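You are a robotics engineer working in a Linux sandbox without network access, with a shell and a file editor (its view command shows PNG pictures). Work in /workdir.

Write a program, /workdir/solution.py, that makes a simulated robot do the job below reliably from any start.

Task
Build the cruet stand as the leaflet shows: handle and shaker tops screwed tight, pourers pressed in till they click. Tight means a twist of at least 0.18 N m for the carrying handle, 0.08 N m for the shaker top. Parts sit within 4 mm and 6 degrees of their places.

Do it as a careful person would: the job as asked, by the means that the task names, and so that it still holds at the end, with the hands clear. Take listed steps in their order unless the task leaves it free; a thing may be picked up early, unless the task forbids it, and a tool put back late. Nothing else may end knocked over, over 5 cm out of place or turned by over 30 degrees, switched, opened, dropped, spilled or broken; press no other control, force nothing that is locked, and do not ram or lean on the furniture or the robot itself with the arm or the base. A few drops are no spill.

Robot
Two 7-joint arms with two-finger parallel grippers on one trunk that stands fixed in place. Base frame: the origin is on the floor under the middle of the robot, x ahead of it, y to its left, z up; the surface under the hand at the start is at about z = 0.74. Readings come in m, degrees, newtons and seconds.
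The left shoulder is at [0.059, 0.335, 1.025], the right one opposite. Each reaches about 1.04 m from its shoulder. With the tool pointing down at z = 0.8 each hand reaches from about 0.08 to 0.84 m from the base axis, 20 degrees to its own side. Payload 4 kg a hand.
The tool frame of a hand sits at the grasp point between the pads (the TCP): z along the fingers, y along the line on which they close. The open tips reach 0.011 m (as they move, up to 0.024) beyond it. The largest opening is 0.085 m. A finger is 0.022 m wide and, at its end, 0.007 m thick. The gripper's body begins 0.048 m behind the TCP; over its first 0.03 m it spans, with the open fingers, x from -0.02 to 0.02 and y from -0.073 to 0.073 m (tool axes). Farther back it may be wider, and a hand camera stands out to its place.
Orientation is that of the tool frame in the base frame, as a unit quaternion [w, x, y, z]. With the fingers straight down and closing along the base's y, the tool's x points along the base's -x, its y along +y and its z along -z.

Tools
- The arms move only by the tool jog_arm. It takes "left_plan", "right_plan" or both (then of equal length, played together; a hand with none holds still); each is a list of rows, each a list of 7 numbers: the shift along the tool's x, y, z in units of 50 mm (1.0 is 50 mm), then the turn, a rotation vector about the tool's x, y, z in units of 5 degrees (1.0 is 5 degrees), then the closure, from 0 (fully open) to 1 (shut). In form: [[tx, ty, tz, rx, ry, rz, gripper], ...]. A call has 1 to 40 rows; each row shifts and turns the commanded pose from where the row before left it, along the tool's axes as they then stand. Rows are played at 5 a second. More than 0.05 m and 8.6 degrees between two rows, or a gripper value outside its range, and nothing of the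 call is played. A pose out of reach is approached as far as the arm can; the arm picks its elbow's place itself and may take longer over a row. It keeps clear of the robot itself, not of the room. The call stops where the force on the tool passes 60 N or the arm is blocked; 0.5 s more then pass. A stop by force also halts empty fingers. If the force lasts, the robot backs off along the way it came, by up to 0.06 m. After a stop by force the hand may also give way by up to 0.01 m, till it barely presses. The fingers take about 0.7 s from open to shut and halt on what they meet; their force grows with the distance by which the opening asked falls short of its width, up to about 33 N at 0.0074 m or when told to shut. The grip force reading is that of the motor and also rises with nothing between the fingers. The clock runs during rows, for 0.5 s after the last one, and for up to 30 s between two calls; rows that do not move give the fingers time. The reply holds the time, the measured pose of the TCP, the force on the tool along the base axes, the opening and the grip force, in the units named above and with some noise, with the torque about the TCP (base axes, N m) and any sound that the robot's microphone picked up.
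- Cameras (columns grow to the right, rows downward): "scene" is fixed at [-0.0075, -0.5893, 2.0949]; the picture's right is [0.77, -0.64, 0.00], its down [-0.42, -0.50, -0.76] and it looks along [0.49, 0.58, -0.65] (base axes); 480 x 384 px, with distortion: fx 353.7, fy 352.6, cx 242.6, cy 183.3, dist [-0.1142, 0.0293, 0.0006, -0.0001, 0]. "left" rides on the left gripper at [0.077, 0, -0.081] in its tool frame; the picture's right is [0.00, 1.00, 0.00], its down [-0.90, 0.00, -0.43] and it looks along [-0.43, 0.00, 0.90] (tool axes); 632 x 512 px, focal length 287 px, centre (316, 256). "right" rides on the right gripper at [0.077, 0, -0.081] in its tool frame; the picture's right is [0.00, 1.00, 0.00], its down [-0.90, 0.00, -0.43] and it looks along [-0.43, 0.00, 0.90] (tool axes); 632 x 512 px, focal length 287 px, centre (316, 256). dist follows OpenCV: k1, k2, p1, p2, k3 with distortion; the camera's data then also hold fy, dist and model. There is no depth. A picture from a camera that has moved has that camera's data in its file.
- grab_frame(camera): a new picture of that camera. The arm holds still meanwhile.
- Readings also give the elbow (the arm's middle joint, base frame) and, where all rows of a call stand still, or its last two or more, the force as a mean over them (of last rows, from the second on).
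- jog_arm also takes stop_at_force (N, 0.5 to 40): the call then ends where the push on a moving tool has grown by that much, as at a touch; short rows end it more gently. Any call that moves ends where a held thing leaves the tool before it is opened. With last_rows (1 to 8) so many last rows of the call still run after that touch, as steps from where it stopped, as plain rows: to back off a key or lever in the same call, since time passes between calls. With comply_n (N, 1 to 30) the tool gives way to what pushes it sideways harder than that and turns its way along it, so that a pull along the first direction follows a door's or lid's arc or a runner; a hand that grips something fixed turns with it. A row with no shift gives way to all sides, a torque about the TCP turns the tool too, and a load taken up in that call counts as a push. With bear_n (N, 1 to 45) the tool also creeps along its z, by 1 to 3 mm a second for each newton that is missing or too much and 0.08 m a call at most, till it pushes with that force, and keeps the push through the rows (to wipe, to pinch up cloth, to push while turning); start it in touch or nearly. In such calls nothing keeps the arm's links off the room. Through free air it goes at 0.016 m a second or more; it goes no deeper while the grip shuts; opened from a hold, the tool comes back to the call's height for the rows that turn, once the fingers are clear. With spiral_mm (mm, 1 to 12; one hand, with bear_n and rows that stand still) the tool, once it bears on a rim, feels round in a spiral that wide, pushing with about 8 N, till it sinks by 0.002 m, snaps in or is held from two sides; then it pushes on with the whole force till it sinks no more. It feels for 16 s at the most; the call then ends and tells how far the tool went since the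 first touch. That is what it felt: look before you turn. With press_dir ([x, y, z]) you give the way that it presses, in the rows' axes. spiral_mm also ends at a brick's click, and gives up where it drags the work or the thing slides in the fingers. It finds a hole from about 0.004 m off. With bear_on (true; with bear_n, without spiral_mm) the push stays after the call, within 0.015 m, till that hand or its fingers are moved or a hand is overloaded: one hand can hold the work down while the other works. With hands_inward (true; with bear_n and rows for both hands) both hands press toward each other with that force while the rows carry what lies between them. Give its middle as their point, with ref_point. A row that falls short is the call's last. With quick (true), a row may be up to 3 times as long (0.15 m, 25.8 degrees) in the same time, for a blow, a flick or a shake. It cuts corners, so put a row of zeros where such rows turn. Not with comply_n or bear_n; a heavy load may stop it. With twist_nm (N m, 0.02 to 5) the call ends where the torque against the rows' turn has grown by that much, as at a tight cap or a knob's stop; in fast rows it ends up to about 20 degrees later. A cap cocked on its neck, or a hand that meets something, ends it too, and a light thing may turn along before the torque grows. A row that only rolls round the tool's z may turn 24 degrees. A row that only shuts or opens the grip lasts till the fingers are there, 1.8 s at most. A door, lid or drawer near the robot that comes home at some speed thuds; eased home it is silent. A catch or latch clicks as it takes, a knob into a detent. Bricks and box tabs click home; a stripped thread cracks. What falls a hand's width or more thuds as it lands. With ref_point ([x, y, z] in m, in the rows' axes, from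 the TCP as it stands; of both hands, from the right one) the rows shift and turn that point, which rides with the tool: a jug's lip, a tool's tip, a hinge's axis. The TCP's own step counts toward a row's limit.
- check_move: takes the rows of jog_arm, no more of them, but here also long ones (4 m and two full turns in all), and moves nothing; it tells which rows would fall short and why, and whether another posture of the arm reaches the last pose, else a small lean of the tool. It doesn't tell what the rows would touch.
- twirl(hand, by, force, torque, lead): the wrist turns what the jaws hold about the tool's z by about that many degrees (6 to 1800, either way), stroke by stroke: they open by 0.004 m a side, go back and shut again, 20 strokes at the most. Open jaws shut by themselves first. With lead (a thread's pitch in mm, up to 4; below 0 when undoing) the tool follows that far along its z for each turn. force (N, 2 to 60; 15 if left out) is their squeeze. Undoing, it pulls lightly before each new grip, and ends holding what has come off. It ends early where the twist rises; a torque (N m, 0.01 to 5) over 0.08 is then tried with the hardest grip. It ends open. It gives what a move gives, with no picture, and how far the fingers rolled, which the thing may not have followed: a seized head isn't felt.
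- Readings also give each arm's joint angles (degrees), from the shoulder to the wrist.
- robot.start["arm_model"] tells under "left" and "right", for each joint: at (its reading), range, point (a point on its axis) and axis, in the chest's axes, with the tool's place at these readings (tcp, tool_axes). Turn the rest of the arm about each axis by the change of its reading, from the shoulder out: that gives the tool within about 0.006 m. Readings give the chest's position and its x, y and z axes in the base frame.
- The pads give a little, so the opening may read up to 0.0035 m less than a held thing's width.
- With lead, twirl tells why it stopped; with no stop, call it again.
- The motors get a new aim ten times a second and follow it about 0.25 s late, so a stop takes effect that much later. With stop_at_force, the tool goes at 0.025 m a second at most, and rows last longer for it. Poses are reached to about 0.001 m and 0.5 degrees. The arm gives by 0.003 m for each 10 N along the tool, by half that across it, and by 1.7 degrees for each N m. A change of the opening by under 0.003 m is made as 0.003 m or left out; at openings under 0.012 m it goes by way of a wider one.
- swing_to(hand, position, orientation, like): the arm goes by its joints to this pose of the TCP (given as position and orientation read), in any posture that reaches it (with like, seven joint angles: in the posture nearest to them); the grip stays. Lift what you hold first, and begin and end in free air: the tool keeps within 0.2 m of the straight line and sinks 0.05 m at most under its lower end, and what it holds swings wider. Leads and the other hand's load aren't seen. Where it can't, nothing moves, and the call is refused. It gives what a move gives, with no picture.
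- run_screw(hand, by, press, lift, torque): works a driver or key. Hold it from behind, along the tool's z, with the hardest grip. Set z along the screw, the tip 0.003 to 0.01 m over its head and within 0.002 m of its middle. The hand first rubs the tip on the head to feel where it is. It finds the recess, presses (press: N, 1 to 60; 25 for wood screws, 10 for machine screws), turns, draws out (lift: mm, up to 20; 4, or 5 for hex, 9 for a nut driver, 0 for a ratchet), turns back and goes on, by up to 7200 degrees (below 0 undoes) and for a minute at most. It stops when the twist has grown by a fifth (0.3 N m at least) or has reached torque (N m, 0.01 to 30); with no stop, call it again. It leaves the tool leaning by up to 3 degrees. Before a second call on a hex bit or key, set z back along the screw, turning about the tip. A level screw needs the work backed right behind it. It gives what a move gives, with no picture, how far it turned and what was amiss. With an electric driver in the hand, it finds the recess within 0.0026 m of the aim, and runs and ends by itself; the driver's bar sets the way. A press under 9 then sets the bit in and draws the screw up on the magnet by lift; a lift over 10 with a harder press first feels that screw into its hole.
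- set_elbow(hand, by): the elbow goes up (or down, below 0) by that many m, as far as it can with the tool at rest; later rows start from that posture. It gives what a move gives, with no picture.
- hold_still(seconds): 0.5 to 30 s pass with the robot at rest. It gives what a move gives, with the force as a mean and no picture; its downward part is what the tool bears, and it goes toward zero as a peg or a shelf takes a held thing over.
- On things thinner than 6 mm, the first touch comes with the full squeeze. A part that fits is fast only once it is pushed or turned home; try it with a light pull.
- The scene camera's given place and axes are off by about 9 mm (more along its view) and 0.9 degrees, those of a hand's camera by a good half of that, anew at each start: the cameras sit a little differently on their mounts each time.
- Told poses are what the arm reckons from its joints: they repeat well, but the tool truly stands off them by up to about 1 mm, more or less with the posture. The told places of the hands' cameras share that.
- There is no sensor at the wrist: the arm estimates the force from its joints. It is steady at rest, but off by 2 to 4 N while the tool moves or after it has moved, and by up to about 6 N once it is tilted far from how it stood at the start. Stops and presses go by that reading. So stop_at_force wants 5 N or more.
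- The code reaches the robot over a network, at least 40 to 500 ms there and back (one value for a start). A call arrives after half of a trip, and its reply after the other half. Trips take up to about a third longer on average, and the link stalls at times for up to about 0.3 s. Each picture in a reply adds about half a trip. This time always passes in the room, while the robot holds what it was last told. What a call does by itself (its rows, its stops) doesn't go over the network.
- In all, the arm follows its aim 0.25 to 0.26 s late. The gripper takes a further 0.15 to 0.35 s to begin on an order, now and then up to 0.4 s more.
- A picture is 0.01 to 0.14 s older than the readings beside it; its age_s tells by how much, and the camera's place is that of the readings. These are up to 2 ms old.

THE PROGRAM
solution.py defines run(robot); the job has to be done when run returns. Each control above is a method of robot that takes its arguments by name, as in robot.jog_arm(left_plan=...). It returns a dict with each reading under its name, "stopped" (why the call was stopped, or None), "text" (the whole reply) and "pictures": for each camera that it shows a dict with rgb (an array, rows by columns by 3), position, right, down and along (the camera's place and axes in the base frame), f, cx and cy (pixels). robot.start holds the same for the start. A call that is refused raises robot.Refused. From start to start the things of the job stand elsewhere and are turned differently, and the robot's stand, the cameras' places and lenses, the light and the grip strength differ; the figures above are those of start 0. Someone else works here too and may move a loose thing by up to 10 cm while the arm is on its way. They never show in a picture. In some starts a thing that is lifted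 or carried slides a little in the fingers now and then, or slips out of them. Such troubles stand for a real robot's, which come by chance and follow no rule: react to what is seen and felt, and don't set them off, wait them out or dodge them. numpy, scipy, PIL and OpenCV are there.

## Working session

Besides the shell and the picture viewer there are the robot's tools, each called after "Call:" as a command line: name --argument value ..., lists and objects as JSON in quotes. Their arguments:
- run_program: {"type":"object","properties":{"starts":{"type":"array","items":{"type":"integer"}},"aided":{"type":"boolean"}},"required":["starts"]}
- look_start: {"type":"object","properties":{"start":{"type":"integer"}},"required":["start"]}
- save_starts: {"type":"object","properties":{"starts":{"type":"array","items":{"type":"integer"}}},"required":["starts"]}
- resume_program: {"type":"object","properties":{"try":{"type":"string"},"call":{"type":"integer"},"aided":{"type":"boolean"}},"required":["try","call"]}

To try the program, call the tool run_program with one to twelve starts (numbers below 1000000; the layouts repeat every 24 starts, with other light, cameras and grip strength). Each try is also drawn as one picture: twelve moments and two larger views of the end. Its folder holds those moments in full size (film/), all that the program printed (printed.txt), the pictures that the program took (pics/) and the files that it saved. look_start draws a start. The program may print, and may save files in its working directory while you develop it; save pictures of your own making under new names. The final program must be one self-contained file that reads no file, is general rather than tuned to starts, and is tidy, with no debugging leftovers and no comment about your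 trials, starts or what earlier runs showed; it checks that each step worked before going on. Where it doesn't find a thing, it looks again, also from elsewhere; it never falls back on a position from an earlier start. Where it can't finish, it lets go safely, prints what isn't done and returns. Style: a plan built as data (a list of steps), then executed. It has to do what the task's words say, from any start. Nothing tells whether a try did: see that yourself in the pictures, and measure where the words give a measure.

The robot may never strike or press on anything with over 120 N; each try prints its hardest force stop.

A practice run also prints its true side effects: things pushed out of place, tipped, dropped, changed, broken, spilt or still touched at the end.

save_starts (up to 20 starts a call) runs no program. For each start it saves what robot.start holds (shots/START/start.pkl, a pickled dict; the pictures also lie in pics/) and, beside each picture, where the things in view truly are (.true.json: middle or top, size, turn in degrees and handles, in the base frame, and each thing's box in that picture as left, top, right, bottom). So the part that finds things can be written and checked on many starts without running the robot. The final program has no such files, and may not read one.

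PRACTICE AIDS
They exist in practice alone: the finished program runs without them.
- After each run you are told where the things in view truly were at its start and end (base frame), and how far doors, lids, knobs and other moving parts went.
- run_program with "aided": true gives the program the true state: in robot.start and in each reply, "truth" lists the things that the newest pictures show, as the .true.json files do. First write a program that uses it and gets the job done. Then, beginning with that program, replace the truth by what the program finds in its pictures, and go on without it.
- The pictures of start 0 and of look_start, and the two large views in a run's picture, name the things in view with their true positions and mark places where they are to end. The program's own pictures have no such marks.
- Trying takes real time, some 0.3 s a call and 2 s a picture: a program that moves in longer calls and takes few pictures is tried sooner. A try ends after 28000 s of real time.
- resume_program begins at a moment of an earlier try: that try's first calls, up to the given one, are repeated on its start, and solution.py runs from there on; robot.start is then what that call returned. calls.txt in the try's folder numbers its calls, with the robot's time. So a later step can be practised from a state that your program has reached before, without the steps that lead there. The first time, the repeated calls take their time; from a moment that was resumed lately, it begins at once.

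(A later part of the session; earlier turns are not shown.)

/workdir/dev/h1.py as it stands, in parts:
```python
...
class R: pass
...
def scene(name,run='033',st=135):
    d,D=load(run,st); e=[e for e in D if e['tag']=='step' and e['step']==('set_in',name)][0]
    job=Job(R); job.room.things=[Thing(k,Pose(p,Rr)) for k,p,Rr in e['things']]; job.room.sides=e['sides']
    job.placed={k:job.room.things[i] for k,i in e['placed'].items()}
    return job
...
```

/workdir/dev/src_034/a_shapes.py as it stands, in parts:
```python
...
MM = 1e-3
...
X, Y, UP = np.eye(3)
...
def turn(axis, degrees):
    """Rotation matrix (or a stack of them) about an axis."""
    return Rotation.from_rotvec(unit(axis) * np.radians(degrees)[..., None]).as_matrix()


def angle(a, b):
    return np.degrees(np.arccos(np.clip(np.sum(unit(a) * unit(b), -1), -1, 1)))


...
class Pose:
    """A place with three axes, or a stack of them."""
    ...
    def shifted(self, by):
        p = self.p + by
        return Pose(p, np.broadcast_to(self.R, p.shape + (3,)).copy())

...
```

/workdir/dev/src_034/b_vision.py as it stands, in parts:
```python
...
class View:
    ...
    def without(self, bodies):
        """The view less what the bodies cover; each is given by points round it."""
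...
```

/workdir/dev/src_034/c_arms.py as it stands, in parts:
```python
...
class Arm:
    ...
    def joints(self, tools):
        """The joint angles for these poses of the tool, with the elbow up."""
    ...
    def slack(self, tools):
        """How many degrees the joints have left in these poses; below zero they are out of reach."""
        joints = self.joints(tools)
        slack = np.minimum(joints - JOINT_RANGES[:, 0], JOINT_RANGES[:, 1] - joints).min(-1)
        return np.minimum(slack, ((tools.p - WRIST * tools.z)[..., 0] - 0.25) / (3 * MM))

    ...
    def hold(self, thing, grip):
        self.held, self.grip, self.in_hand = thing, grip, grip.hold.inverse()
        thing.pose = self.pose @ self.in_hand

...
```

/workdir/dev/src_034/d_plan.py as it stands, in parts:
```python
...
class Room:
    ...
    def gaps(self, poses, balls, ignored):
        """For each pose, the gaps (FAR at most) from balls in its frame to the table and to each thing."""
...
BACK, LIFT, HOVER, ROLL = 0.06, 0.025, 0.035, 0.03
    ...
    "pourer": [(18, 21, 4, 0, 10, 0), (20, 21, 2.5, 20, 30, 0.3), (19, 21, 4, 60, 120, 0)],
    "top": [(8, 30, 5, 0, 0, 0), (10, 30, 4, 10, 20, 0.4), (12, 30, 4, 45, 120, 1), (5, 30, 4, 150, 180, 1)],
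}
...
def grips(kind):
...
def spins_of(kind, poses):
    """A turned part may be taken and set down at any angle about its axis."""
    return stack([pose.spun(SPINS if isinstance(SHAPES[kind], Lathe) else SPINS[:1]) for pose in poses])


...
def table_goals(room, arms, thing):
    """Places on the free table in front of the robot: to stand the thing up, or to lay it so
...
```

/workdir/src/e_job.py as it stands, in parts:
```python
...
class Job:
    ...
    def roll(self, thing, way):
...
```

```bash
cd /workdir && ls -lt dev | head -14; ls -lt | head -12; cat dev/h4.py; echo ------; cat dev/h5.py; echo -----; cat dev/h6.py; echo -----; cat dev/h7.py; echo ----; cat dev/log.py; cat dev/build.sh
```

```text
total 728
-rw-r--r-- 1 agent agent    738 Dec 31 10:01 h4.py
-rw-r--r-- 1 agent agent   1584 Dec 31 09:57 h3.py
-rw-r--r-- 1 agent agent   1596 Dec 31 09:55 h2.py
-rw-r--r-- 1 agent agent   7025 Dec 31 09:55 log.py
drwxr-xr-x 2 agent agent   4096 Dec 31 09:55 src_034
-rw-r--r-- 1 agent agent   2180 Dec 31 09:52 h1.py
-rw-r--r-- 1 agent agent  89770 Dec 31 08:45 final_candidate.py
-rw-r--r-- 1 agent agent   1276 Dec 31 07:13 lint.py
-rw-r--r-- 1 agent agent    883 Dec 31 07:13 s16.py
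-rw-r--r-- 1 agent agent    485 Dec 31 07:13 lastpics.py
-rw-r--r-- 1 agent agent   1464 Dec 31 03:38 s15.py
-rw-r--r-- 1 agent agent    475 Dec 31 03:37 s14.py
-rw-r--r-- 1 agent agent   1229 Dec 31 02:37 s13.py
total 124
drwxr-xr-x   3 agent agent  4096 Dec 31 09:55 dev
drwxr-xr-x 122 agent agent  4096 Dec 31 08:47 runs
-rw-r--r--   1 agent agent 89770 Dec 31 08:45 solution.py
drwxr-xr-x   2 agent agent  4096 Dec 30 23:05 v
drwxr-xr-x   2 agent agent  4096 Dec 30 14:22 src
-rw-r--r--   1 agent agent   756 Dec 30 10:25 summ2.py
-rw-r--r--   1 agent agent   599 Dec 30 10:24 summ.py
drwxr-xr-x  26 agent agent  4096 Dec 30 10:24 shots
drwxr-xr-x   2 agent agent  4096 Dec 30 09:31 pics
drwxr-xr-x   3 agent agent  4096 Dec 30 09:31 start0
from h2 import *
job=scene('salt top',st=132)
th=[t for t in job.room.without(*job.placed.values()) if t.kind=='top'][0]
print([(g.lean,round(g.opening*1e3),g.cost) for g in grips('top')])
for p in ([446,275],[405,-340],[513,-394],[560,0]):
  for dz in (0,1):
    th.pose=Pose(np.r_[p,757+dz]*MM,turn(X,180.))
    goals=table_goals(job.room,job.arms,th)
    print(p,dz,[len(g.poses) for g in goals],[np.round(g.costs,1) for g in goals][-1])
    for g in grips('top'):
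        for a in job.arms:
            c=rate(job.room,a,th,g,spins_of('top',[th.pose]),LIFT).min()
            if c<np.inf: print('   ',g.lean,round(g.opening*1e3),a.side,round(c,1),[round(rate(job.room,a,th,g,spins_of('top',go.poses),HOVER).min(),1) for go in goals])
------
from dv import *
rows=[]
for run,st,call in [('019',7,376),('019',10,51)]:
    d,D=load(run,st)
    e=[e for e in D if e['tag']=='confirm' and e['views'][-1]['call']==call][0]
    things,th,views=unpack(d,e); others=[t for t in things if t is not th]
    trials=[th]+shake_up(th,views,others)
    fits=[judge(t,views,others) for t in trials]
    for m,f in fits:
        vs=views; w=sight(f.kind,f.middle[None],vs,others)
        print(st,round(m,2),err(f,views[-1].truth)[0],f.pose.z,agreement(f.kind,f.pose.p[None],f.pose.R[None],vs,w,1)[0]*100)
    a=fits[0][1]; b=[f for m,f in fits if f.pose.z@a.pose.z<0][0]
    rows.append(np.hstack([draw(v,[a,b],[(0,255,0),(0,0,255)],z=3,half=80,others=others) for v in views]))
cv2.imwrite('/workdir/v/h1.png',np.vstack(rows))
-----
from l1 import *
import copy
def carried(view, by):
    v = copy.copy(view); v.eye = by @ view.eye; v.matrix = view.matrix @ by.R.T; return v
def fits(thing, views, axes):
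    roll = 2 if isinstance(thing.shape, Slab) else 0.3
    m, f = judge(thing, views, [], (0.6, 0.3, 0.6, 0.3, 0.6, roll), axes)
    s = jiggle(thing, views, (4, 0.3, 6, 0.3, 4, roll), axes)
    m2, s = judge(s, views, [], (6, 0.3, 8, 0.3, 4, roll), axes, thing)
    return m, f, m2, s
if __name__=='__main__':
  for run,st in RUNS:
    d,D=load(run,st)
    for e,n in zip(D,D[1:]):
        if e['tag']=='hand' and n['tag']=='confirm' and n['views'][-1]['call']==e['views'][-1]['call']:
            k=e['things'][e['i']][0]
            if k not in sys.argv[1:]: continue
            things,th,_=unpack(d,e); v0,v1=[view_of(d,i) for i in n['views']]
            if angle(th.pose.z,UP)>3 and th.kind!='rail': continue
            both=[carried(v0,v1.tool@v0.tool.inverse()),v1]; out=[]
            for views in([v1],both):
                m,f,m2,s=fits(th,views,v1.tool.R); out.append(f"{m:.2f} {m2-m:+.2f} {(s.pose.p-th.pose.p)@v1.tool.R*1e3} {angle(s.pose.z,th.pose.z):.0f}")
            for dx,dz in((3,0),(0,-4)):
                b=Thing(th.kind,th.pose.shifted(v1.tool.R@np.array([dx,0,dz])*MM))
                m,f,m2,s=fits(b,both,v1.tool.R); out.append(f"{m2-m:+.2f} {(s.pose.p-th.pose.p)@v1.tool.R*1e3} {angle(s.pose.z,th.pose.z):.0f}")
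            print(run,st,v1.call,k[:6],err(th,v1.truth)[0],' | '.join(out))
-----
from dv import *
VAR={'old':((4,.3,6,.3,4),(6,.3,8,.3,4)),'x2':((1.5,.3,7,.3,3),(1.5,.3,9,.3,3)),'x1':((1.5,.3,7,.3,2),(.7,.3,4,.3,1.5))}
rows=[]
for run,st in [('026',s) for s in (26,28,31,47,29,34)]:
    d,D=load(run,st)
    for e in D:
        if e['tag']!='hand': continue
        things,th,views=unpack(d,e); v=views[-1]; views[0].carry(v.tool@views[0].tool.inverse()); ax=v.tool.R
        roll=2 if isinstance(th.shape,Slab) else .3
        m,f=judge(th,views,[],(.6,.3,.6,.3,.6,roll),ax); out=[f"{st} {v.call} {th.kind[:6]} n{len(views)} was {err(th,v.truth)[0]@ax} {m:.2f}"]; r=[0,*(err(f,v.truth)[0]@ax)]
        for k,(a,b) in VAR.items():
            s=jiggle(th,views,(*a,roll),ax); m2,s=judge(s,views,[],(*b,roll),ax,th if k!='x1' else s)
            out.append(f"{m2-m:+.2f} {err(s,v.truth)[0]@ax} {angle(s.pose.z,th.pose.z):.0f}"); r+=[m2-m,*(err(s,v.truth)[0]@ax)]
        rows.append(r)
        if max(r[4],r[8],r[12])>.25: print(' | '.join(out))
rows=np.array(rows).reshape(len(rows),-1,4); print(len(rows)); print(np.nanmean(abs(rows[:,:,1:]),0).round(2).tolist()); print(np.nanpercentile(abs(rows[:,:,1:]),90,0).round(1).tolist())
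----


# ======== practice-only logging
import pickle, time, traceback
np.set_printoptions(precision=1, suppress=True, linewidth=220)
_N = {'cruet stand':'stand','holed rail':'rail','green oil cruet':'oil cruet','brown vinegar cruet':'vinegar cruet','white salt shaker':'salt shaker','black pepper shaker':'pepper shaker','blue toothpick pot':'pot','carrying handle':'handle','pourer':'pourer','shaker top':'top','red drying board':'red board','white cruet board':'white board'}
_S = dict(t=0, truth=[], n=0, job=None, views=[], dump=[])
_KNOWN = ('stopped','text','time_s','truth','pictures','chest position','chest axes','head pan, tilt')
def _short(t): return '' if not t else 'TOUCH' if 'changed by as much as was asked' in t else t[-130:]
_F = open('log.txt', 'w')
def _say(*a): print(f"{_S['t']:4.0f} #{_S['n']}", *a, file=_F, flush=True)
def _err(th):
    c = th.pose @ (np.array([0,0,{'stand':.034,'rail':.004,'red board':.016,'white board':.005}.get(th.kind, th.shape.height/2)]))
    T = [t for t in _S['truth'] if _N.get(t['name']) == th.kind]
    if not T: return ''
    t = min(T, key=lambda t: length(c - t['centre']))
    extra = f" dyaw {(twist(X, th.pose.R[:,0], UP)-t['yaw']+180)%360-180:.1f}" if th.kind in('stand','rail') else ''
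    return f"err {(c - t['centre'])*1e3} tilt {angle(th.pose.z, UP):.0f}/{t['tilt']}{extra}"
class _Robot:
    def __init__(s, r): s.r, s.start, s.Refused = r, r.start, r.Refused
    def __getattr__(s, name):
        def call(**k):
            try: o = getattr(s.r, name)(**k); _S['n'] += 1
            except s.Refused as e: _say('REFUSED', name, str(e)[:200]); raise
            _S['t'] = o.get('time_s', _S['t'])
            if name == 'grab_frame': _S['truth'] = o.get('truth', [])
            side = k.get('hand') or ('left' if 'left_plan' in k else 'right')
            opts = {a: b for a, b in k.items() if not a.endswith('_plan') and a not in ('hand','camera','position','orientation','like','press_dir')}
            extra = {a[-40:]: (b if not isinstance(b,str) else b[:110]) for a, b in o.items() if a not in _KNOWN and not a.startswith(('left_','right_','stopped in','stops so far')) and 'joints allow' not in a}
            if name in ('jog_arm','twirl','hold_still') and (opts and opts != {'stop_at_force': 8} or o['stopped'] or extra):
                _say('   ', name, side[0], opts, np.array(o[side+'_position'])*1e3, 'F', np.array(o.get(side+'_mean force', o[side+'_force'])), 'Tz', o[side+'_wrist_torque'][2], 'w', round(o[side+'_grip_width']*1e3,1), _short(o['stopped']), extra or '')
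            return o
        return call
def _wrap(cls, name, before=None, after=None):
    f = getattr(cls, name)
    def g(*a, **k):
        if before: before(*a, **k)
        r = f(*a, **k)
        if after: after(r, *a, **k)
        return r
    setattr(cls, name, g)
_judge = judge; _marks = []
def judge(*a, **k):
    r = _judge(*a, **k); _marks.append(round(float(r[0]), 2)); return r
def _look(r, arm): r.call = _S['n']; r.info = dict(call=_S['n'], side=arm.side, tool=(arm.pose.p, arm.pose.R), width=arm.width, mount=(arm.camera.mount.p, arm.camera.mount.R), tint=arm.camera.tint, told=(r.told.p, r.told.R), lens=r.lens, truth=_S['truth'])
_wrap(Arm, 'look', after=_look)
def _dump(tag, job, thing, views, **k):
    _S['dump'].append(dict(tag=tag, i=job.room.things.index(thing), things=[(t.kind, t.pose.p, t.pose.R) for t in job.room.things], views=[v.info for v in views], **k))
def _pre(job, thing, views, lenience=0): _marks.clear(); _S['was'] = thing.pose; _dump('confirm', job, thing, views)
_wrap(Job, 'confirm', _pre, lambda r, job, thing, views, lenience=0: _say('  confirm', thing.kind, [v.call for v in views], r, _marks, 'moved', (thing.pose.p-_S['was'].p)*1e3, _err(thing)))
def _pre2(job, arm, views, margin): _marks.clear(); _S['was'] = arm.held.pose; _S['e'] = _err(arm.held); _dump('hand', job, arm.held, views)
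_wrap(Job, 'see_in_hand', _pre2, lambda r, job, arm, views, margin: _say('  in hand', arm.held.kind, views[-1].call, _marks, 'moved', (arm.held.pose.p-_S['was'].p)*1e3, f"{angle(arm.held.pose.z, _S['was'].z):.0f}", _err(arm.held)))
_wrap(Job, 'height_above', after=lambda r, job, arm, thing, seat: _say('  height', thing.kind, round(r*1e3, 1)))
_wrap(Job, 'longest_stroke', after=lambda r, *a: _say('  stroke', r[0].side, r[2]))
def _way(way, job, thing, mk):
    t = way.start @ way.grip.hold
    _say(' way', thing.kind, way.arm.side, f'w{way.grip.width*1e3:.0f}/{way.grip.opening*1e3:.0f} a{way.grip.lean} lean {angle(t.z,-UP):.0f} cost {way.cost:.1f}', '->', way.goal and (way.goal.seat or ('U' if way.end.z[2] > .9 else 'L')), way.end and way.end.p*1e3)
_wrap(Job, 'home_in', after=_way)
_wrap(Job, 'search', lambda job, kind, others=(), near=None, lenience=0: _say('  SEARCH', kind, near is not None and near*1e3), lambda r, *a, **k: _say('  found', r.middle*1e3, r.pose.z))
def _stock(job): _say('stock', ' '.join(f"{t.kind[:3]}{t.middle[0]*1e3:.0f},{t.middle[1]*1e3:.0f}{'L' if t.lies else ''}" for t in job.room.things[3:]))
def _pre3(job, thing, seat, views): _marks.clear(); _dump('sits', job, thing, views)
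_wrap(Job, 'sits', _pre3, lambda r, job, thing, seat, views: _say('  sits', thing.kind, [v.call for v in views], r, _marks, _err(thing)))
_wrap(Job, 'missing', lambda *a: _marks.clear(), lambda r, job, thing, views: _say('  missing', thing.kind, r, _marks, _err(thing)))
_wrap(Job, 'make_room', lambda job, thing: _say('  OBSTACLE', thing.kind), lambda r, job, thing: _say('  made room', r))
_wrap(Job, 'shift_stand', lambda job, shift: _say('  SHIFT', shift*1e3), lambda r, job, shift: _say('  shifted', job.base().pose.p*1e3, _err(job.base())))
_wrap(Job, 'aim', after=lambda r, job, way, margin: _say('  aim', r.p*1e3))
def _drift(job, arm, pose, stopped):
    j, m = np.array(arm.reply[arm.side+'_joint angles']), arm.joints(arm.pose)
    if abs(j[2]) > 35 or arm.pose.gap(pose)[0] > .005: _say('  JOINTS', j.round(), m.round(), arm.pose.p*1e3, np.round(arm.pose.gap(pose), 3))
_wrap(Job, 'check_arrival', _drift)
_init = Trouble.__init__
def _trouble(s, *a): _say('TROUBLE', *a); Exception.__init__(s, *a)
Trouble.__init__ = _trouble
def _step(action):
    def g(job, *a):
        if a == ('stand',): _stock(job)
        _S['dump'].append(dict(tag='step', call=_S['n'], step=(action.__name__, *a), i=0, views=[dict(call=-1)], things=[(t.kind, t.pose.p, t.pose.R) for t in job.room.things], placed={k: job.room.things.index(t) for k, t in job.placed.items()}, sides=job.room.sides, arms=[(b.camera.mount.p, b.camera.mount.R, b.camera.tint, b.closure) for b in job.arms]))
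        _say('STEP', action.__name__, *a, 'cpu', round(time.process_time())); return action(job, *a)
    g.__name__, g.__doc__ = action.__name__, action.__doc__
    return g
PLAN = [(_step(s[0]), *s[1:]) for s in PLAN]
_run = run
def run(robot):
    try: _run(_Robot(robot))
    except Exception: traceback.print_exc(file=_F); print('CRASH')
    _say('END cpu', round(time.process_time()))
    pickle.dump(_S['dump'], open('dump.pkl', 'wb'))
#!/bin/bash
# usage: build.sh [extra dev file]
cd /workdir; cat src/[a-z]_*.py $1 > solution.py; python3 -c "import ast;ast.parse(open('solution.py').read())" && wc -l solution.py
```

```bash
cd /workdir/dev && cat h2.py h3.py && time python3 h4.py 2>&1 | tail -40; cat ../src/c_arms.py
```

```text
from h1 import *
def solve(job,th,name):
    hist=''
    def shift_stand(s):
        nonlocal hist
        part=job.placed.get('handle',job.base()); grip=grip_from_above(part.kind)
        c=min(rate(job.room,a,part,grip,spins_of(part.kind,[part.pose]),LIFT).min() for a in job.arms)
        hist+=('S' if c<np.inf else '!')+f'({s[0]*100:.0f},{s[1]*100:.0f})'; job.adopt(job.base(),job.base().pose.shifted(s))
    def bring(o,name=None):
        nonlocal hist
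        hist+='N'
        for _ in range(5):
            w=job.plan(o)
            if not w: return
            if w.goal: o.pose=w.end; return
            o.pose=o.pose.shifted(w.end.p-w.start.p)
    job.shift_stand,job.bring=shift_stand,bring
    for _ in range(8):
        way=job.plan(th,name)
        if way is None:
            if not job.make_room(th): return hist+'X'
        elif way.goal is None: th.pose=th.pose.shifted(way.end.p-way.start.p); hist+='r'
        else: return hist+('G' if way.grip.opening-way.grip.width>7*MM else 'g')
    return hist+'X'
if __name__=='__main__':
  rng=np.random.default_rng(int(sys.argv[1])); N=int(sys.argv[2])
  for name in sys.argv[3:]:
    res=[]; t0=time.time()
    for k in range(N):
        job=scene(name,st=[135,137,133,120][k%4]); kind=SEATS[name].kind
        th=[t for t in job.room.without(*job.placed.values()) if t.kind==kind][0]
        side=against(job,th,rng,[job.placed['stand']])
        if side is not None: res.append(f'{side}{solve(job,th,name)}')
    print(name,sum(r[-1] not in 'gG' for r in res),'/',len(res),round(time.time()-t0),' '.join(sorted(res)),flush=True)
from h2 import *
rng=np.random.default_rng(int(sys.argv[1])); N=int(sys.argv[2])
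for name in sys.argv[3:]:
    bad=[]; n=0; t0=time.time(); hs=collections.Counter()
    for k in range(N):
        st=[135,137,133,120,129,132][k%6]; job=scene(name,st=st); kind=SEATS[name].kind
        th=[t for t in job.room.without(*job.placed.values()) if t.kind==kind][0]; oth=job.room.without(th)
        boards=[t for t in oth if 'board' in t.kind]; mode=k%4
        if mode==0:
            if against(job,th,rng,boards) is None: continue
        else:
            for _ in range(200):
                c=np.r_[rng.uniform(.29,.56),rng.uniform(-.45,.45),.75] if mode==1 else np.r_[job.placed['stand'].pose.p[:2]+rng.uniform(-.16,.16,2),.75] if mode==2 else np.r_[rng.uniform(.5,.82),rng.uniform(job.room.sides[0]+.05,job.room.sides[1]-.05),.75]
                ax=turn(UP,rng.uniform(0,360))@X
                th.pose=Pose(c-ax*th.shape.belly[2],frame(ax,UP)); th.pose=at_rest(th,boards).pose
                if kind=='top' and k%3: th.pose=Pose(np.r_[c[:2],floor_under(c,boards)+(k%3==2)*.017],turn(X,180.*(k%3==2)))
                if th.middle[0]>.29 and (abs(th.pose.z[2])<.2 or not th.lies) and all(o.distance(th.pose@th.shape.around).min()>-.5*MM for o in oth): break
        p,z=th.middle*1e3,th.pose.z; h=solve(job,th,name); n+=1; hs[h[-1]+('S' if 'S' in h else '')+('N' if 'N' in h else '')]+=1
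        if h[-1]=='X' or '!' in h: bad.append(f'   st{st} m{mode} {p.round()} {z.round(1)} {h}')
    print(name,len(bad),'/',n,round(time.time()-t0),dict(hs)); print('\n'.join(bad),flush=True)
    150 40 left 1.0 [np.float64(inf), np.float64(inf)]
    150 40 right 0.7 [np.float64(inf), np.float64(inf)]
    150 35 left 1.0 [np.float64(inf), np.float64(inf)]
    150 35 right 0.7 [np.float64(inf), np.float64(inf)]
[513, -394] 0 [8, 8] [5.5 5.4 5.4 5.5 5.6 5.5 5.5 5.7]
    150 40 left 1.2 [np.float64(inf), np.float64(inf)]
    150 40 right 0.7 [np.float64(inf), np.float64(inf)]
    150 35 left 1.2 [np.float64(inf), np.float64(inf)]
    150 35 right 0.7 [np.float64(inf), np.float64(inf)]
    150 40 left 1.1 [np.float64(inf), np.float64(inf)]
    150 40 right 0.7 [np.float64(inf), np.float64(inf)]
    150 35 left 1.1 [np.float64(inf), np.float64(inf)]
    150 35 right 0.7 [np.float64(inf), np.float64(inf)]
[513, -394] 1 [8, 8] [5.5 5.4 5.4 5.5 5.6 5.5 5.5 5.7]
    150 40 left 1.1 [np.float64(inf), np.float64(inf)]
    150 40 right 0.5 [np.float64(inf), np.float64(inf)]
    150 35 left 1.1 [np.float64(inf), np.float64(inf)]
    150 35 right 0.5 [np.float64(inf), np.float64(inf)]
    150 40 left 1.0 [np.float64(inf), np.float64(inf)]
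    150 40 right 0.6 [np.float64(inf), np.float64(inf)]
    150 35 left 1.0 [np.float64(inf), np.float64(inf)]
    150 35 right 0.6 [np.float64(inf), np.float64(inf)]
[560, 0] 0 [8, 8] [5.5 5.4 5.4 5.5 5.6 5.5 5.5 5.7]
    150 40 left 0.7 [np.float64(inf), np.float64(inf)]
    150 40 right 0.7 [np.float64(inf), np.float64(inf)]
    150 35 left 0.7 [np.float64(inf), np.float64(inf)]
    150 35 right 0.7 [np.float64(inf), np.float64(inf)]
    150 40 left 0.7 [np.float64(inf), np.float64(inf)]
    150 40 right 0.7 [np.float64(inf), np.float64(inf)]
    150 35 left 0.7 [np.float64(inf), np.float64(inf)]
    150 35 right 0.7 [np.float64(inf), np.float64(inf)]
[560, 0] 1 [8, 8] [5.5 5.4 5.4 5.5 5.6 5.5 5.5 5.7]
    150 40 left 0.5 [np.float64(inf), np.float64(inf)]
    150 40 right 0.5 [np.float64(inf), np.float64(inf)]
    150 35 left 0.5 [np.float64(inf), np.float64(inf)]
    150 35 right 0.5 [np.float64(inf), np.float64(inf)]
    150 40 left 0.5 [np.float64(inf), np.float64(inf)]
    150 40 right 0.5 [np.float64(inf), np.float64(inf)]
    150 35 left 0.5 [np.float64(inf), np.float64(inf)]
    150 35 right 0.5 [np.float64(inf), np.float64(inf)]


# ---------------------------------------------------------------- arms

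DOWN = np.diag([-1.0, 1, -1])
WIDEST, GIVE = 0.085, 0.3 * MM
CAMERA, GAZE = np.array([0.077, 0, -0.082]), np.array([-0.43, 0, 0.903])
UPPER_ARM, FOREARM, WRIST = 0.421, 0.314, 0.309
JOINT_RANGES = np.array([(-85, 85), (-30, 110), (-90, 90), (18, 138), (-150, 150), (15, 112), (-168, 168)])


def pointing(yaw, lean=0):
    """The tool's axes: straight down, then leaned so that its camera's side sinks, then turned."""
    return turn(UP, yaw) @ turn(Y, -lean) @ DOWN


def fingertip(width):
    """How far the fingers reach beyond the TCP."""
    return np.sqrt(0.0575**2 - (width / 2 - 0.0057)**2) - 0.033


def hand_boxes(width):
    """Boxes (low and high corner, tool frame) round the fingers, the palm, and the rest."""
    inner, tip = width / 2 / MM, fingertip(width) / MM
    finger = np.array([[(-11, inner, tip - 38), (11, inner + 7, tip)],
                       [(-11, inner + 6, tip - 38), (11, inner + 14, tip - 5)],
                       [(-20, inner, tip - 68), (20, inner + 32, tip - 40)]])
    body = [[(-21, -76, -100), (21, 76, -48)], [(-40, -44, -140), (40, 44, -80)],
            [(38, -19, -122), (100, 19, -82)], [(-58, -22, -124), (-30, 22, -84)],
            [(-48, -48, -175), (83, 48, -132)], [(-48, -48, -355), (48, 48, -175)]]
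    return np.vstack([finger, np.sort(finger * [1, -1, 1], 1), body]) * MM


def corners(box):
    return np.array(list(product(*box.T)))


@cache
def hand_balls(millimetres):
    """Balls (centre and radius, tool frame) that fill the hand at this opening."""
    balls = []
    for box in hand_boxes(millimetres * MM):
        radius = (box[1] - box[0]).min() / 2
        counts = 1 + np.ceil((box[1] - box[0] - 2 * radius) / (1.2 * radius) - 1e-6).astype(int)
        rows = [np.linspace(low + radius, high - radius, count) for low, high, count in zip(*box, counts)]
        rim = [corner + (other - corner) * t for corner, other in combinations(corners(box), 2) for t in (0, 0.5, 1)
               if np.count_nonzero(other - corner) == 1 and min(corner[2], other[2]) > -0.18]
        balls += [(*centre, radius) for centre in product(*rows)] + [(*point, 0) for point in rim]
    return np.unique(np.round(balls, 5), axis=0)


def plain(values):
    return np.asarray(values, float).tolist()


class Arm:
    """One arm, with its latest readings and what it holds."""

    def __init__(self, robot, side):
        self.robot, self.side, self.sign = robot, side, 1 if side == "left" else -1
        self.shoulder = np.add(robot.start["chest position"], robot.start["arm_model"][side]["point"][1])
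        self.rest = Pose(np.array([0.35, 0.45 * self.sign, 1.05]), pointing(30 + 90 * self.sign))
        self.camera, self.closure, self.heard = Camera(), 0.0, ""
        self.held, self.grip, self.in_hand = None, None, None
        self.note(robot.start)

    def note(self, reply):
        w, x, y, z = reply[self.side + "_orientation"]
        self.pose = Pose(np.array(reply[self.side + "_position"]), Rotation.from_quat([x, y, z, w]).as_matrix())
        self.width, self.reply = reply[self.side + "_grip_width"], reply
        self.heard += str(reply.get("heard", ""))
        if self.held:
            self.held.pose = self.pose @ self.in_hand
        return reply["stopped"]

    def joints(self, tools):
        """The joint angles for these poses of the tool, with the elbow up."""
        reach = tools.p - WRIST * tools.z - self.shoulder
        across, span = unit(np.cross(UP, reach)), length(reach)
        elbow, rise = np.degrees(np.arccos(np.clip([
            (span**2 - UPPER_ARM**2 - FOREARM**2) / (2 * UPPER_ARM * FOREARM),
            (span**2 + UPPER_ARM**2 - FOREARM**2) / (2 * UPPER_ARM * span)], -1, 1)))
        shoulder = angle(UP, reach) - rise
        forearm = turn(across, shoulder + elbow) @ UP
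        hinge = unit(np.cross(forearm, tools.z))
        return np.stack([self.sign * twist(across, Y, UP), shoulder, 0 * span, elbow,
                         self.sign * twist(across, hinge, forearm), angle(forearm, tools.z),
                         self.sign * twist(hinge, -tools.R[..., 1], tools.z)], -1)

    def arc(self, first, last):
        """The poses that the tool passes when the joints turn evenly from one pose to the other."""
        ends = self.joints(first), self.joints(last)
        count = 3 + int(np.max(abs(ends[1] - ends[0]) / [2, 2, 2, 2, 3, 3, 6]))
        joints, poses = np.linspace(*ends, count), Pose(self.shoulder)
        for i, link in enumerate((0, UPPER_ARM, 0, FOREARM, 0, WRIST, 0)):
            axis = Y if i % 2 else self.sign * (UP if i else -UP)
            poses = poses @ Pose(np.zeros(3), turn(axis, joints[:, i])) @ Pose(link * UP)
        return poses.spun(180)

    def slack(self, tools):
        """How many degrees the joints have left in these poses; below zero they are out of reach."""
        joints = self.joints(tools)
        slack = np.minimum(joints - JOINT_RANGES[:, 0], JOINT_RANGES[:, 1] - joints).min(-1)
        return np.minimum(slack, ((tools.p - WRIST * tools.z)[..., 0] - 0.25) / (3 * MM))

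    def balls(self):
        """Balls that fill the hand and cover what it holds."""
        balls = hand_balls(round(self.width / MM))
        if not self.held:
            return balls
        points = self.held.shape.around
        points = self.in_hand @ points[::1 + len(points) // 150]
        return np.vstack([balls, np.c_[points, np.zeros(len(points))]])

    def jog(self, rows, **options):
        return self.note(self.robot.jog_arm(**{self.side + "_plan": plain(rows)}, **options))

    def move(self, goal, stride=0.04, sweep=8, **options):
        """Goes straight to the goal; returns why it stopped early, or None."""
        poses = line(self.pose, goal, stride, sweep)
        for first in range(0, len(poses.p), 40):
            rows, here = [], self.pose
            for pose in poses[first:first + 40]:
                step, here = here.inverse() @ pose, pose
                rows.append([*step.p / 0.05, *Rotation.from_matrix(step.R).as_rotvec(degrees=True) / 5, self.closure])
            if stopped := self.jog(rows, **options):
                return stopped
        return None

    def settle(self, goal):
        """Takes out what is left between the tool and a goal close by."""
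        for _ in range(2):
            distance, degrees = self.pose.gap(goal)
            if distance > 0.3 * MM or degrees > 0.25:
                self.move(goal, 0.01)

    def feel(self, goal, stride, force):
        """Goes towards the goal till it touches something; returns how far it stays off."""
        left = length(goal.p - self.pose.p)
        while self.move(goal, stride, 2, stop_at_force=force):
            before, left = left, length(goal.p - self.pose.p)
            if before - left < 1.5 * MM:
                break
        return length(goal.p - self.pose.p)

    def swing(self, goal):
        """Turns the joints evenly to the goal; a way that is long or refused is gone in halves."""
        arc, (x, y, z, w) = self.arc(self.pose, goal), Rotation.from_matrix(goal.R).as_quat()
        if len(arc.p) < 26:
            with suppress(self.robot.Refused):
                return self.note(self.robot.swing_to(hand=self.side, position=plain(goal.p),
                                                     orientation=plain([w, x, y, z]), like=plain(self.joints(goal))))
        if len(arc.p) < 6:
            return self.move(goal)
        return self.swing(arc[len(arc.p) // 2]) or self.swing(goal)

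    def stay(self, rows=1, **options):
        return self.jog([[0] * 6 + [self.closure]] * rows, **options)

    def open(self, width):
        self.held, self.closure = None, max(0.0, 1 - width / WIDEST)
        self.stay()

    def shut(self):
        self.closure = 1.0
        self.stay()

    def hold(self, thing, grip):
        self.held, self.grip, self.in_hand = thing, grip, grip.hold.inverse()
        thing.pose = self.pose @ self.in_hand

    def look(self):
        picture = self.robot.grab_frame(camera=self.side)["pictures"][self.side]
        return View(picture, self.camera, [self.pose @ corners(box) for box in hand_boxes(self.width)[:7]])
real	0m3.257s
user	0m3.016s
sys	0m0.195s
```

```bash
cd /workdir/dev && cat > h8.py <<'E'
from h2 import *
job=scene('salt top',st=132); print(job.room.sides,[a.shoulder for a in job.arms])
th=[t for t in job.room.without(*job.placed.values()) if t.kind=='top'][0]
th.pose=Pose(np.r_[446,275,757]*MM,turn(X,180.))
go=table_goals(job.room,job.arms,th)[-1]; ends=spins_of('top',go.poses)
print([(g.lean,round(g.opening*1e3),np.round(g.hold.R[:,0],1).tolist()) for g in grips('top') if g.lean>100])
for g in [g for g in grips('top') if g.lean==150]:
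  for a in job.arms:
    tools=ends@g.hold; lean=angle(tools.z,-UP); roll=abs(90-angle(tools.R[...,1],UP)); ab=np.flatnonzero((lean<92)&(roll<35))
    t=tools[ab]; sl=np.min([a.slack(t.shifted(b)) for b in (0,-BACK*t.z,HOVER*UP)],0); gp=job.room.gaps(t,g.balls,th)
    for i in np.argsort(-sl)[:3]: print(round(g.opening*1e3),a.side,t.p[i]*1e3,'lean',lean[ab][i].round(),'roll',roll[ab][i].round(),'slack',sl[i].round(),a.joints(t[i]).round(),'gap',(gp[i,0]*1e3).round(1),(gp[i,1:].min()*1e3).round(1))
E
python3 h8.py; sed -n 1,200p h1.py | head -40
```

```text
(np.float64(-0.4316947795275144), np.float64(0.3851840751709627)) [array([0.1, 0.3, 1. ]), array([ 0.1, -0.3,  1. ])]
[(120, 40, [0.5, 0.0, 0.9]), (120, 35, [0.5, 0.0, 0.9]), (105, 40, [0.3, 0.0, 1.0]), (105, 35, [0.3, 0.0, 1.0]), (105, 40, [0.3, 0.0, -1.0]), (105, 35, [0.3, 0.0, -1.0]), (120, 40, [0.5, 0.0, -0.9]), (120, 35, [0.5, 0.0, -0.9]), (150, 40, [0.9, 0.0, 0.5]), (150, 35, [0.9, 0.0, 0.5]), (150, 40, [0.9, 0.0, -0.5]), (150, 35, [0.9, 0.0, -0.5])]
40 left [424.9 260.6 763.5] lean 64.0 roll 30.0 slack 28.0 [-24.  66.   0.  96. -46.  77. 132.] gap -59.7 30.0
40 left [354.9 260.6 763.5] lean 64.0 roll 30.0 slack 28.0 [-27.  64.   0. 108. -44.  70. 140.] gap -41.0 30.0
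40 left [354.9 340.6 763.5] lean 64.0 roll 30.0 slack 27.0 [-36.  65.   0. 100. -35.  76. 137.] gap -59.7 30.0
40 right [ 424.9 -260.6  763.5] lean 64.0 roll 30.0 slack 28.0 [-24.  66.   0.  95. -45.  77. 132.] gap -41.5 30.0
40 right [ 354.9 -260.6  763.5] lean 64.0 roll 30.0 slack 28.0 [-27.  64.   0. 108. -44.  70. 140.] gap -10.0 30.0
40 right [ 354.9 -340.6  763.5] lean 64.0 roll 30.0 slack 27.0 [-36.  65.   0. 100. -35.  76. 137.] gap -41.5 30.0
35 left [424.9 260.6 763.5] lean 64.0 roll 30.0 slack 28.0 [-24.  66.   0.  96. -46.  77. 132.] gap -59.7 30.0
35 left [354.9 260.6 763.5] lean 64.0 roll 30.0 slack 28.0 [-27.  64.   0. 108. -44.  70. 140.] gap -41.0 30.0
35 left [354.9 340.6 763.5] lean 64.0 roll 30.0 slack 27.0 [-36.  65.   0. 100. -35.  76. 137.] gap -59.7 30.0
35 right [ 424.9 -260.6  763.5] lean 64.0 roll 30.0 slack 28.0 [-24.  66.   0.  95. -45.  77. 132.] gap -41.5 30.0
35 right [ 354.9 -260.6  763.5] lean 64.0 roll 30.0 slack 28.0 [-27.  64.   0. 108. -44.  70. 140.] gap -9.4 30.0
35 right [ 354.9 -340.6  763.5] lean 64.0 roll 30.0 slack 27.0 [-36.  65.   0. 100. -35.  76. 137.] gap -41.5 30.0
40 left [420.  340.6 764.9] lean 60.0 roll 0.0 slack 34.0 [-37.  62.   0. 103. -47.  70. -13.] gap -40.6 30.0
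40 left [422.6 260.6 764.5] lean 61.0 roll 15.0 slack 33.0 [-26.  63.   0. 104. -51.  69. -29.] gap -29.8 30.0
40 left [352.6 340.6 764.5] lean 61.0 roll 15.0 slack 29.0 [-39.  62.   0. 107. -39.  69. -25.] gap -39.8 30.0
40 right [ 420.  -340.6  764.9] lean 60.0 roll 0.0 slack 34.0 [-37.  62.   0. 103. -47.  70. -13.] gap -26.4 30.0
40 right [ 422.6 -260.6  764.5] lean 61.0 roll 15.0 slack 33.0 [-26.  63.   0. 104. -51.  69. -29.] gap -25.1 30.0
40 right [ 352.6 -340.6  764.5] lean 61.0 roll 15.0 slack 30.0 [-39.  62.   0. 107. -39.  70. -25.] gap -25.2 30.0
35 left [420.  340.6 764.9] lean 60.0 roll 0.0 slack 34.0 [-37.  62.   0. 103. -47.  70. -13.] gap -40.6 30.0
35 left [422.6 260.6 764.5] lean 61.0 roll 15.0 slack 33.0 [-26.  63.   0. 104. -51.  69. -29.] gap -29.8 30.0
35 left [352.6 340.6 764.5] lean 61.0 roll 15.0 slack 29.0 [-39.  62.   0. 107. -39.  69. -25.] gap -39.8 30.0
35 right [ 420.  -340.6  764.9] lean 60.0 roll 0.0 slack 34.0 [-37.  62.   0. 103. -47.  70. -13.] gap -26.4 30.0
35 right [ 422.6 -260.6  764.5] lean 61.0 roll 15.0 slack 33.0 [-26.  63.   0. 104. -51.  69. -29.] gap -25.1 30.0
35 right [ 352.6 -340.6  764.5] lean 61.0 roll 15.0 slack 30.0 [-39.  62.   0. 107. -39.  70. -25.] gap -25.2 30.0
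"""parts that have rolled against the stand: can they be freed?"""
from dv import *
import collections, time
start=pickle.load(open(sorted(glob.glob('/workdir/shots/*/start.pkl'))[0],'rb'))
class R: pass
R.start=start; R.Refused=KeyError
order=list(SEATS)
def scene(name,run='033',st=135):
    d,D=load(run,st); e=[e for e in D if e['tag']=='step' and e['step']==('set_in',name)][0]
    job=Job(R); job.room.things=[Thing(k,Pose(p,Rr)) for k,p,Rr in e['things']]; job.room.sides=e['sides']
    job.placed={k:job.room.things[i] for k,i in e['placed'].items()}
    return job
def against(job,th,rng,walls):
    wall=walls[rng.integers(len(walls))]; a,b=wall.shape.half
    for _ in range(500):
        side=rng.integers(4); n=turn(UP,90.*side)@X; t=np.cross(UP,n); h,l=(a,b) if side%2==0 else (b,a)
        n,t=wall.pose.R@n,wall.pose.R@t
        axis=turn(UP,rng.normal()*15+180.*rng.integers(2))@t
        c=np.r_[wall.pose.p[:2],TABLE+th.shape.r.max()]+t*rng.uniform(-l-.01,l+.01)+n*(h+.06)
        th.pose=Pose(c-axis*th.shape.belly[2],frame(axis,UP))
        th.pose=at_rest(th,[]).pose
        for _ in range(100):
            if wall.distance(th.pose@th.shape.around).min()<.7*MM: break
            th.pose=th.pose.shifted(-n*MM*.7)
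        else: continue
        if all(o.distance(th.pose@th.shape.around).min()>0 for o in job.room.without(th,wall)) and th.middle[0]>.3: return side
    return None
if __name__=='__main__':
  rng=np.random.default_rng(int(sys.argv[1])); N=int(sys.argv[2])
  for name in sys.argv[3:]:
    res=[]
    for k in range(N):
        job=scene(name); kind=SEATS[name].kind
        th=[t for t in job.room.without(*job.placed.values()) if t.kind==kind][0]
        side=against(job,th,rng,[job.placed['stand']]); p0=th.middle.copy(); hist=''
        for _ in range(6):
            way=job.plan(th,name)
            if way is None: hist+='X'; break
            if way.goal is None: th.pose=th.pose.shifted(way.end.p-way.start.p); hist+='r'
            else: hist+='G' if way.grip.opening-way.grip.width>7*MM else 'g'; break
```

```bash
cd /workdir/dev && sed -i 's/(5, 30, 4, 150, 180, 1)\]/(5, 30, 4, 135, 150, 1)]/' ../src/d_plan.py && grep -n '"top": \[' ../src/d_plan.py && cat dv.py | head -20 && python3 h4.py 2>&1 | sed -n 1,22p && (timeout 400 python3 h3.py 1 48 "salt top" "pepper top")
```

```text
103:    "top": [(8, 30, 5, 0, 0, 0), (10, 30, 4, 10, 20, 0.4), (12, 30, 4, 45, 120, 1), (5, 30, 4, 135, 150, 1)],
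"""helpers to replay dumps"""
import sys, pickle, glob, json, types
sys.path.insert(0,'/workdir')
import numpy as np, cv2
src=''.join(open(f).read() for f in sorted(glob.glob('/workdir/src/[a-z]_*.py')))
S=types.ModuleType('S'); sys.modules['S']=S; exec(compile(src,'S','exec'),S.__dict__)
from S import *
np.set_printoptions(precision=1,suppress=True,linewidth=200)
_N = {'cruet stand':'stand','holed rail':'rail','green oil cruet':'oil cruet','brown vinegar cruet':'vinegar cruet','white salt shaker':'salt shaker','black pepper shaker':'pepper shaker','blue toothpick pot':'pot','carrying handle':'handle','pourer':'pourer','shaker top':'top','red drying board':'red board','white cruet board':'white board'}
_G={}
def view_of(d, info):
    if d not in _G:
        calls=[int(l.split()[0]) for l in open(d+'/calls.txt') if 'grab_frame' in l]
        fs=sorted([f for f in glob.glob(d+'/pics/*.png') if '/000_' not in f],key=lambda f:int(f.split('/')[-1].split('_')[0]))
        _G[d]=[(f,np.array(json.load(open(f[:-4]+'.json'))['position']),np.array(json.load(open(f[:-4]+'.json'))['right'])) for f in fs],calls
    fs,calls=_G[d]
    k=calls.index(info['call']) if info['call'] in calls else 0
    f=min(enumerate(fs),key=lambda a:length(a[1][1]-info['told'][0])+.1*length(a[1][2]-info['told'][1][:,0])+1e-6*abs(a[0]-k))[1]
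    assert length(f[1]-info['told'][0])<1e-3
    f=f[0]
[(0, 40, 0), (0, 35, 0.8), (20, 40, 0.4), (20, 35, 1.2000000000000002), (10, 40, 0.4), (10, 35, 1.2000000000000002), (10, 40, 0.4), (10, 35, 1.2000000000000002), (20, 40, 0.4), (20, 35, 1.2000000000000002), (120, 40, 1), (120, 35, 1.8), (105, 40, 1), (105, 35, 1.8), (90, 40, 1), (90, 35, 1.8), (75, 40, 1), (75, 35, 1.8), (60, 40, 1), (60, 35, 1.8), (45, 40, 1), (45, 35, 1.8), (45, 40, 1), (45, 35, 1.8), (60, 40, 1), (60, 35, 1.8), (75, 40, 1), (75, 35, 1.8), (90, 40, 1), (90, 35, 1.8), (105, 40, 1), (105, 35, 1.8), (120, 40, 1), (120, 35, 1.8), (150, 40, 1), (150, 35, 1.8), (135, 40, 1), (135, 35, 1.8), (135, 40, 1), (135, 35, 1.8), (150, 40, 1), (150, 35, 1.8)]
[446, 275] 0 [8, 8] [5.5 5.4 7.4 7.5 5.6 5.5 5.5 5.7]
    150 40 left 0.7 [np.float64(inf), np.float64(inf)]
    150 40 right 1.1 [np.float64(inf), np.float64(inf)]
    150 35 left 0.7 [np.float64(inf), np.float64(inf)]
    150 35 right 1.1 [np.float64(inf), np.float64(inf)]
    135 40 left 1.1 [np.float64(inf), np.float64(1.1)]
    135 40 right 1.5 [np.float64(inf), np.float64(1.0)]
    135 35 left 1.1 [np.float64(inf), np.float64(1.1)]
    135 35 right 1.5 [np.float64(inf), np.float64(1.0)]
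    135 40 left 1.3 [np.float64(inf), np.float64(0.8)]
    135 40 right 1.5 [np.float64(inf), np.float64(0.8)]
    135 35 left 1.3 [np.float64(inf), np.float64(0.8)]
    135 35 right 1.5 [np.float64(inf), np.float64(0.8)]
    150 40 left 0.7 [np.float64(inf), np.float64(inf)]
    150 40 right 1.1 [np.float64(inf), np.float64(inf)]
    150 35 left 0.7 [np.float64(inf), np.float64(inf)]
    150 35 right 1.1 [np.float64(inf), np.float64(inf)]
[446, 275] 1 [8, 8] [5.5 5.4 7.4 7.5 5.6 5.5 5.5 5.7]
    150 40 left 0.5 [np.float64(inf), np.float64(inf)]
    150 40 right 1.0 [np.float64(inf), np.float64(inf)]
    150 35 left 0.5 [np.float64(inf), np.float64(inf)]
salt top 3 / 48 35 {'G': 45, 'X': 3}
   st133 m0 [786. 194. 755.] [-0.2  1.  -0. ] rX
   st129 m0 [ 784. -362.  755.] [-0.2 -1.  -0. ] X
   st133 m0 [773. 340. 755.] [-1.  0. -0.] X
pepper top 7 / 48 35 {'G': 39, 'X': 6, 'GS': 1, 'GN': 1, 'XN': 1}
   st133 m0 [ 564. -365.  755.] [ 1.  -0.1 -0. ] X
   st135 m0 [736. 232. 755.] [ 0.3  1.  -0. ] rX
   st137 m3 [797.  -8. 748.] [0. 0. 1.] X
   st133 m0 [786. 147. 755.] [ 0.2  1.  -0. ] X
   st135 m0 [ 602. -315.  755.] [ 1.  -0.2 -0. ] NX
   st137 m3 [802. 140. 748.] [0. 0. 1.] X
   st133 m0 [677. 341. 755.] [-1.  -0.1 -0. ] X
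```

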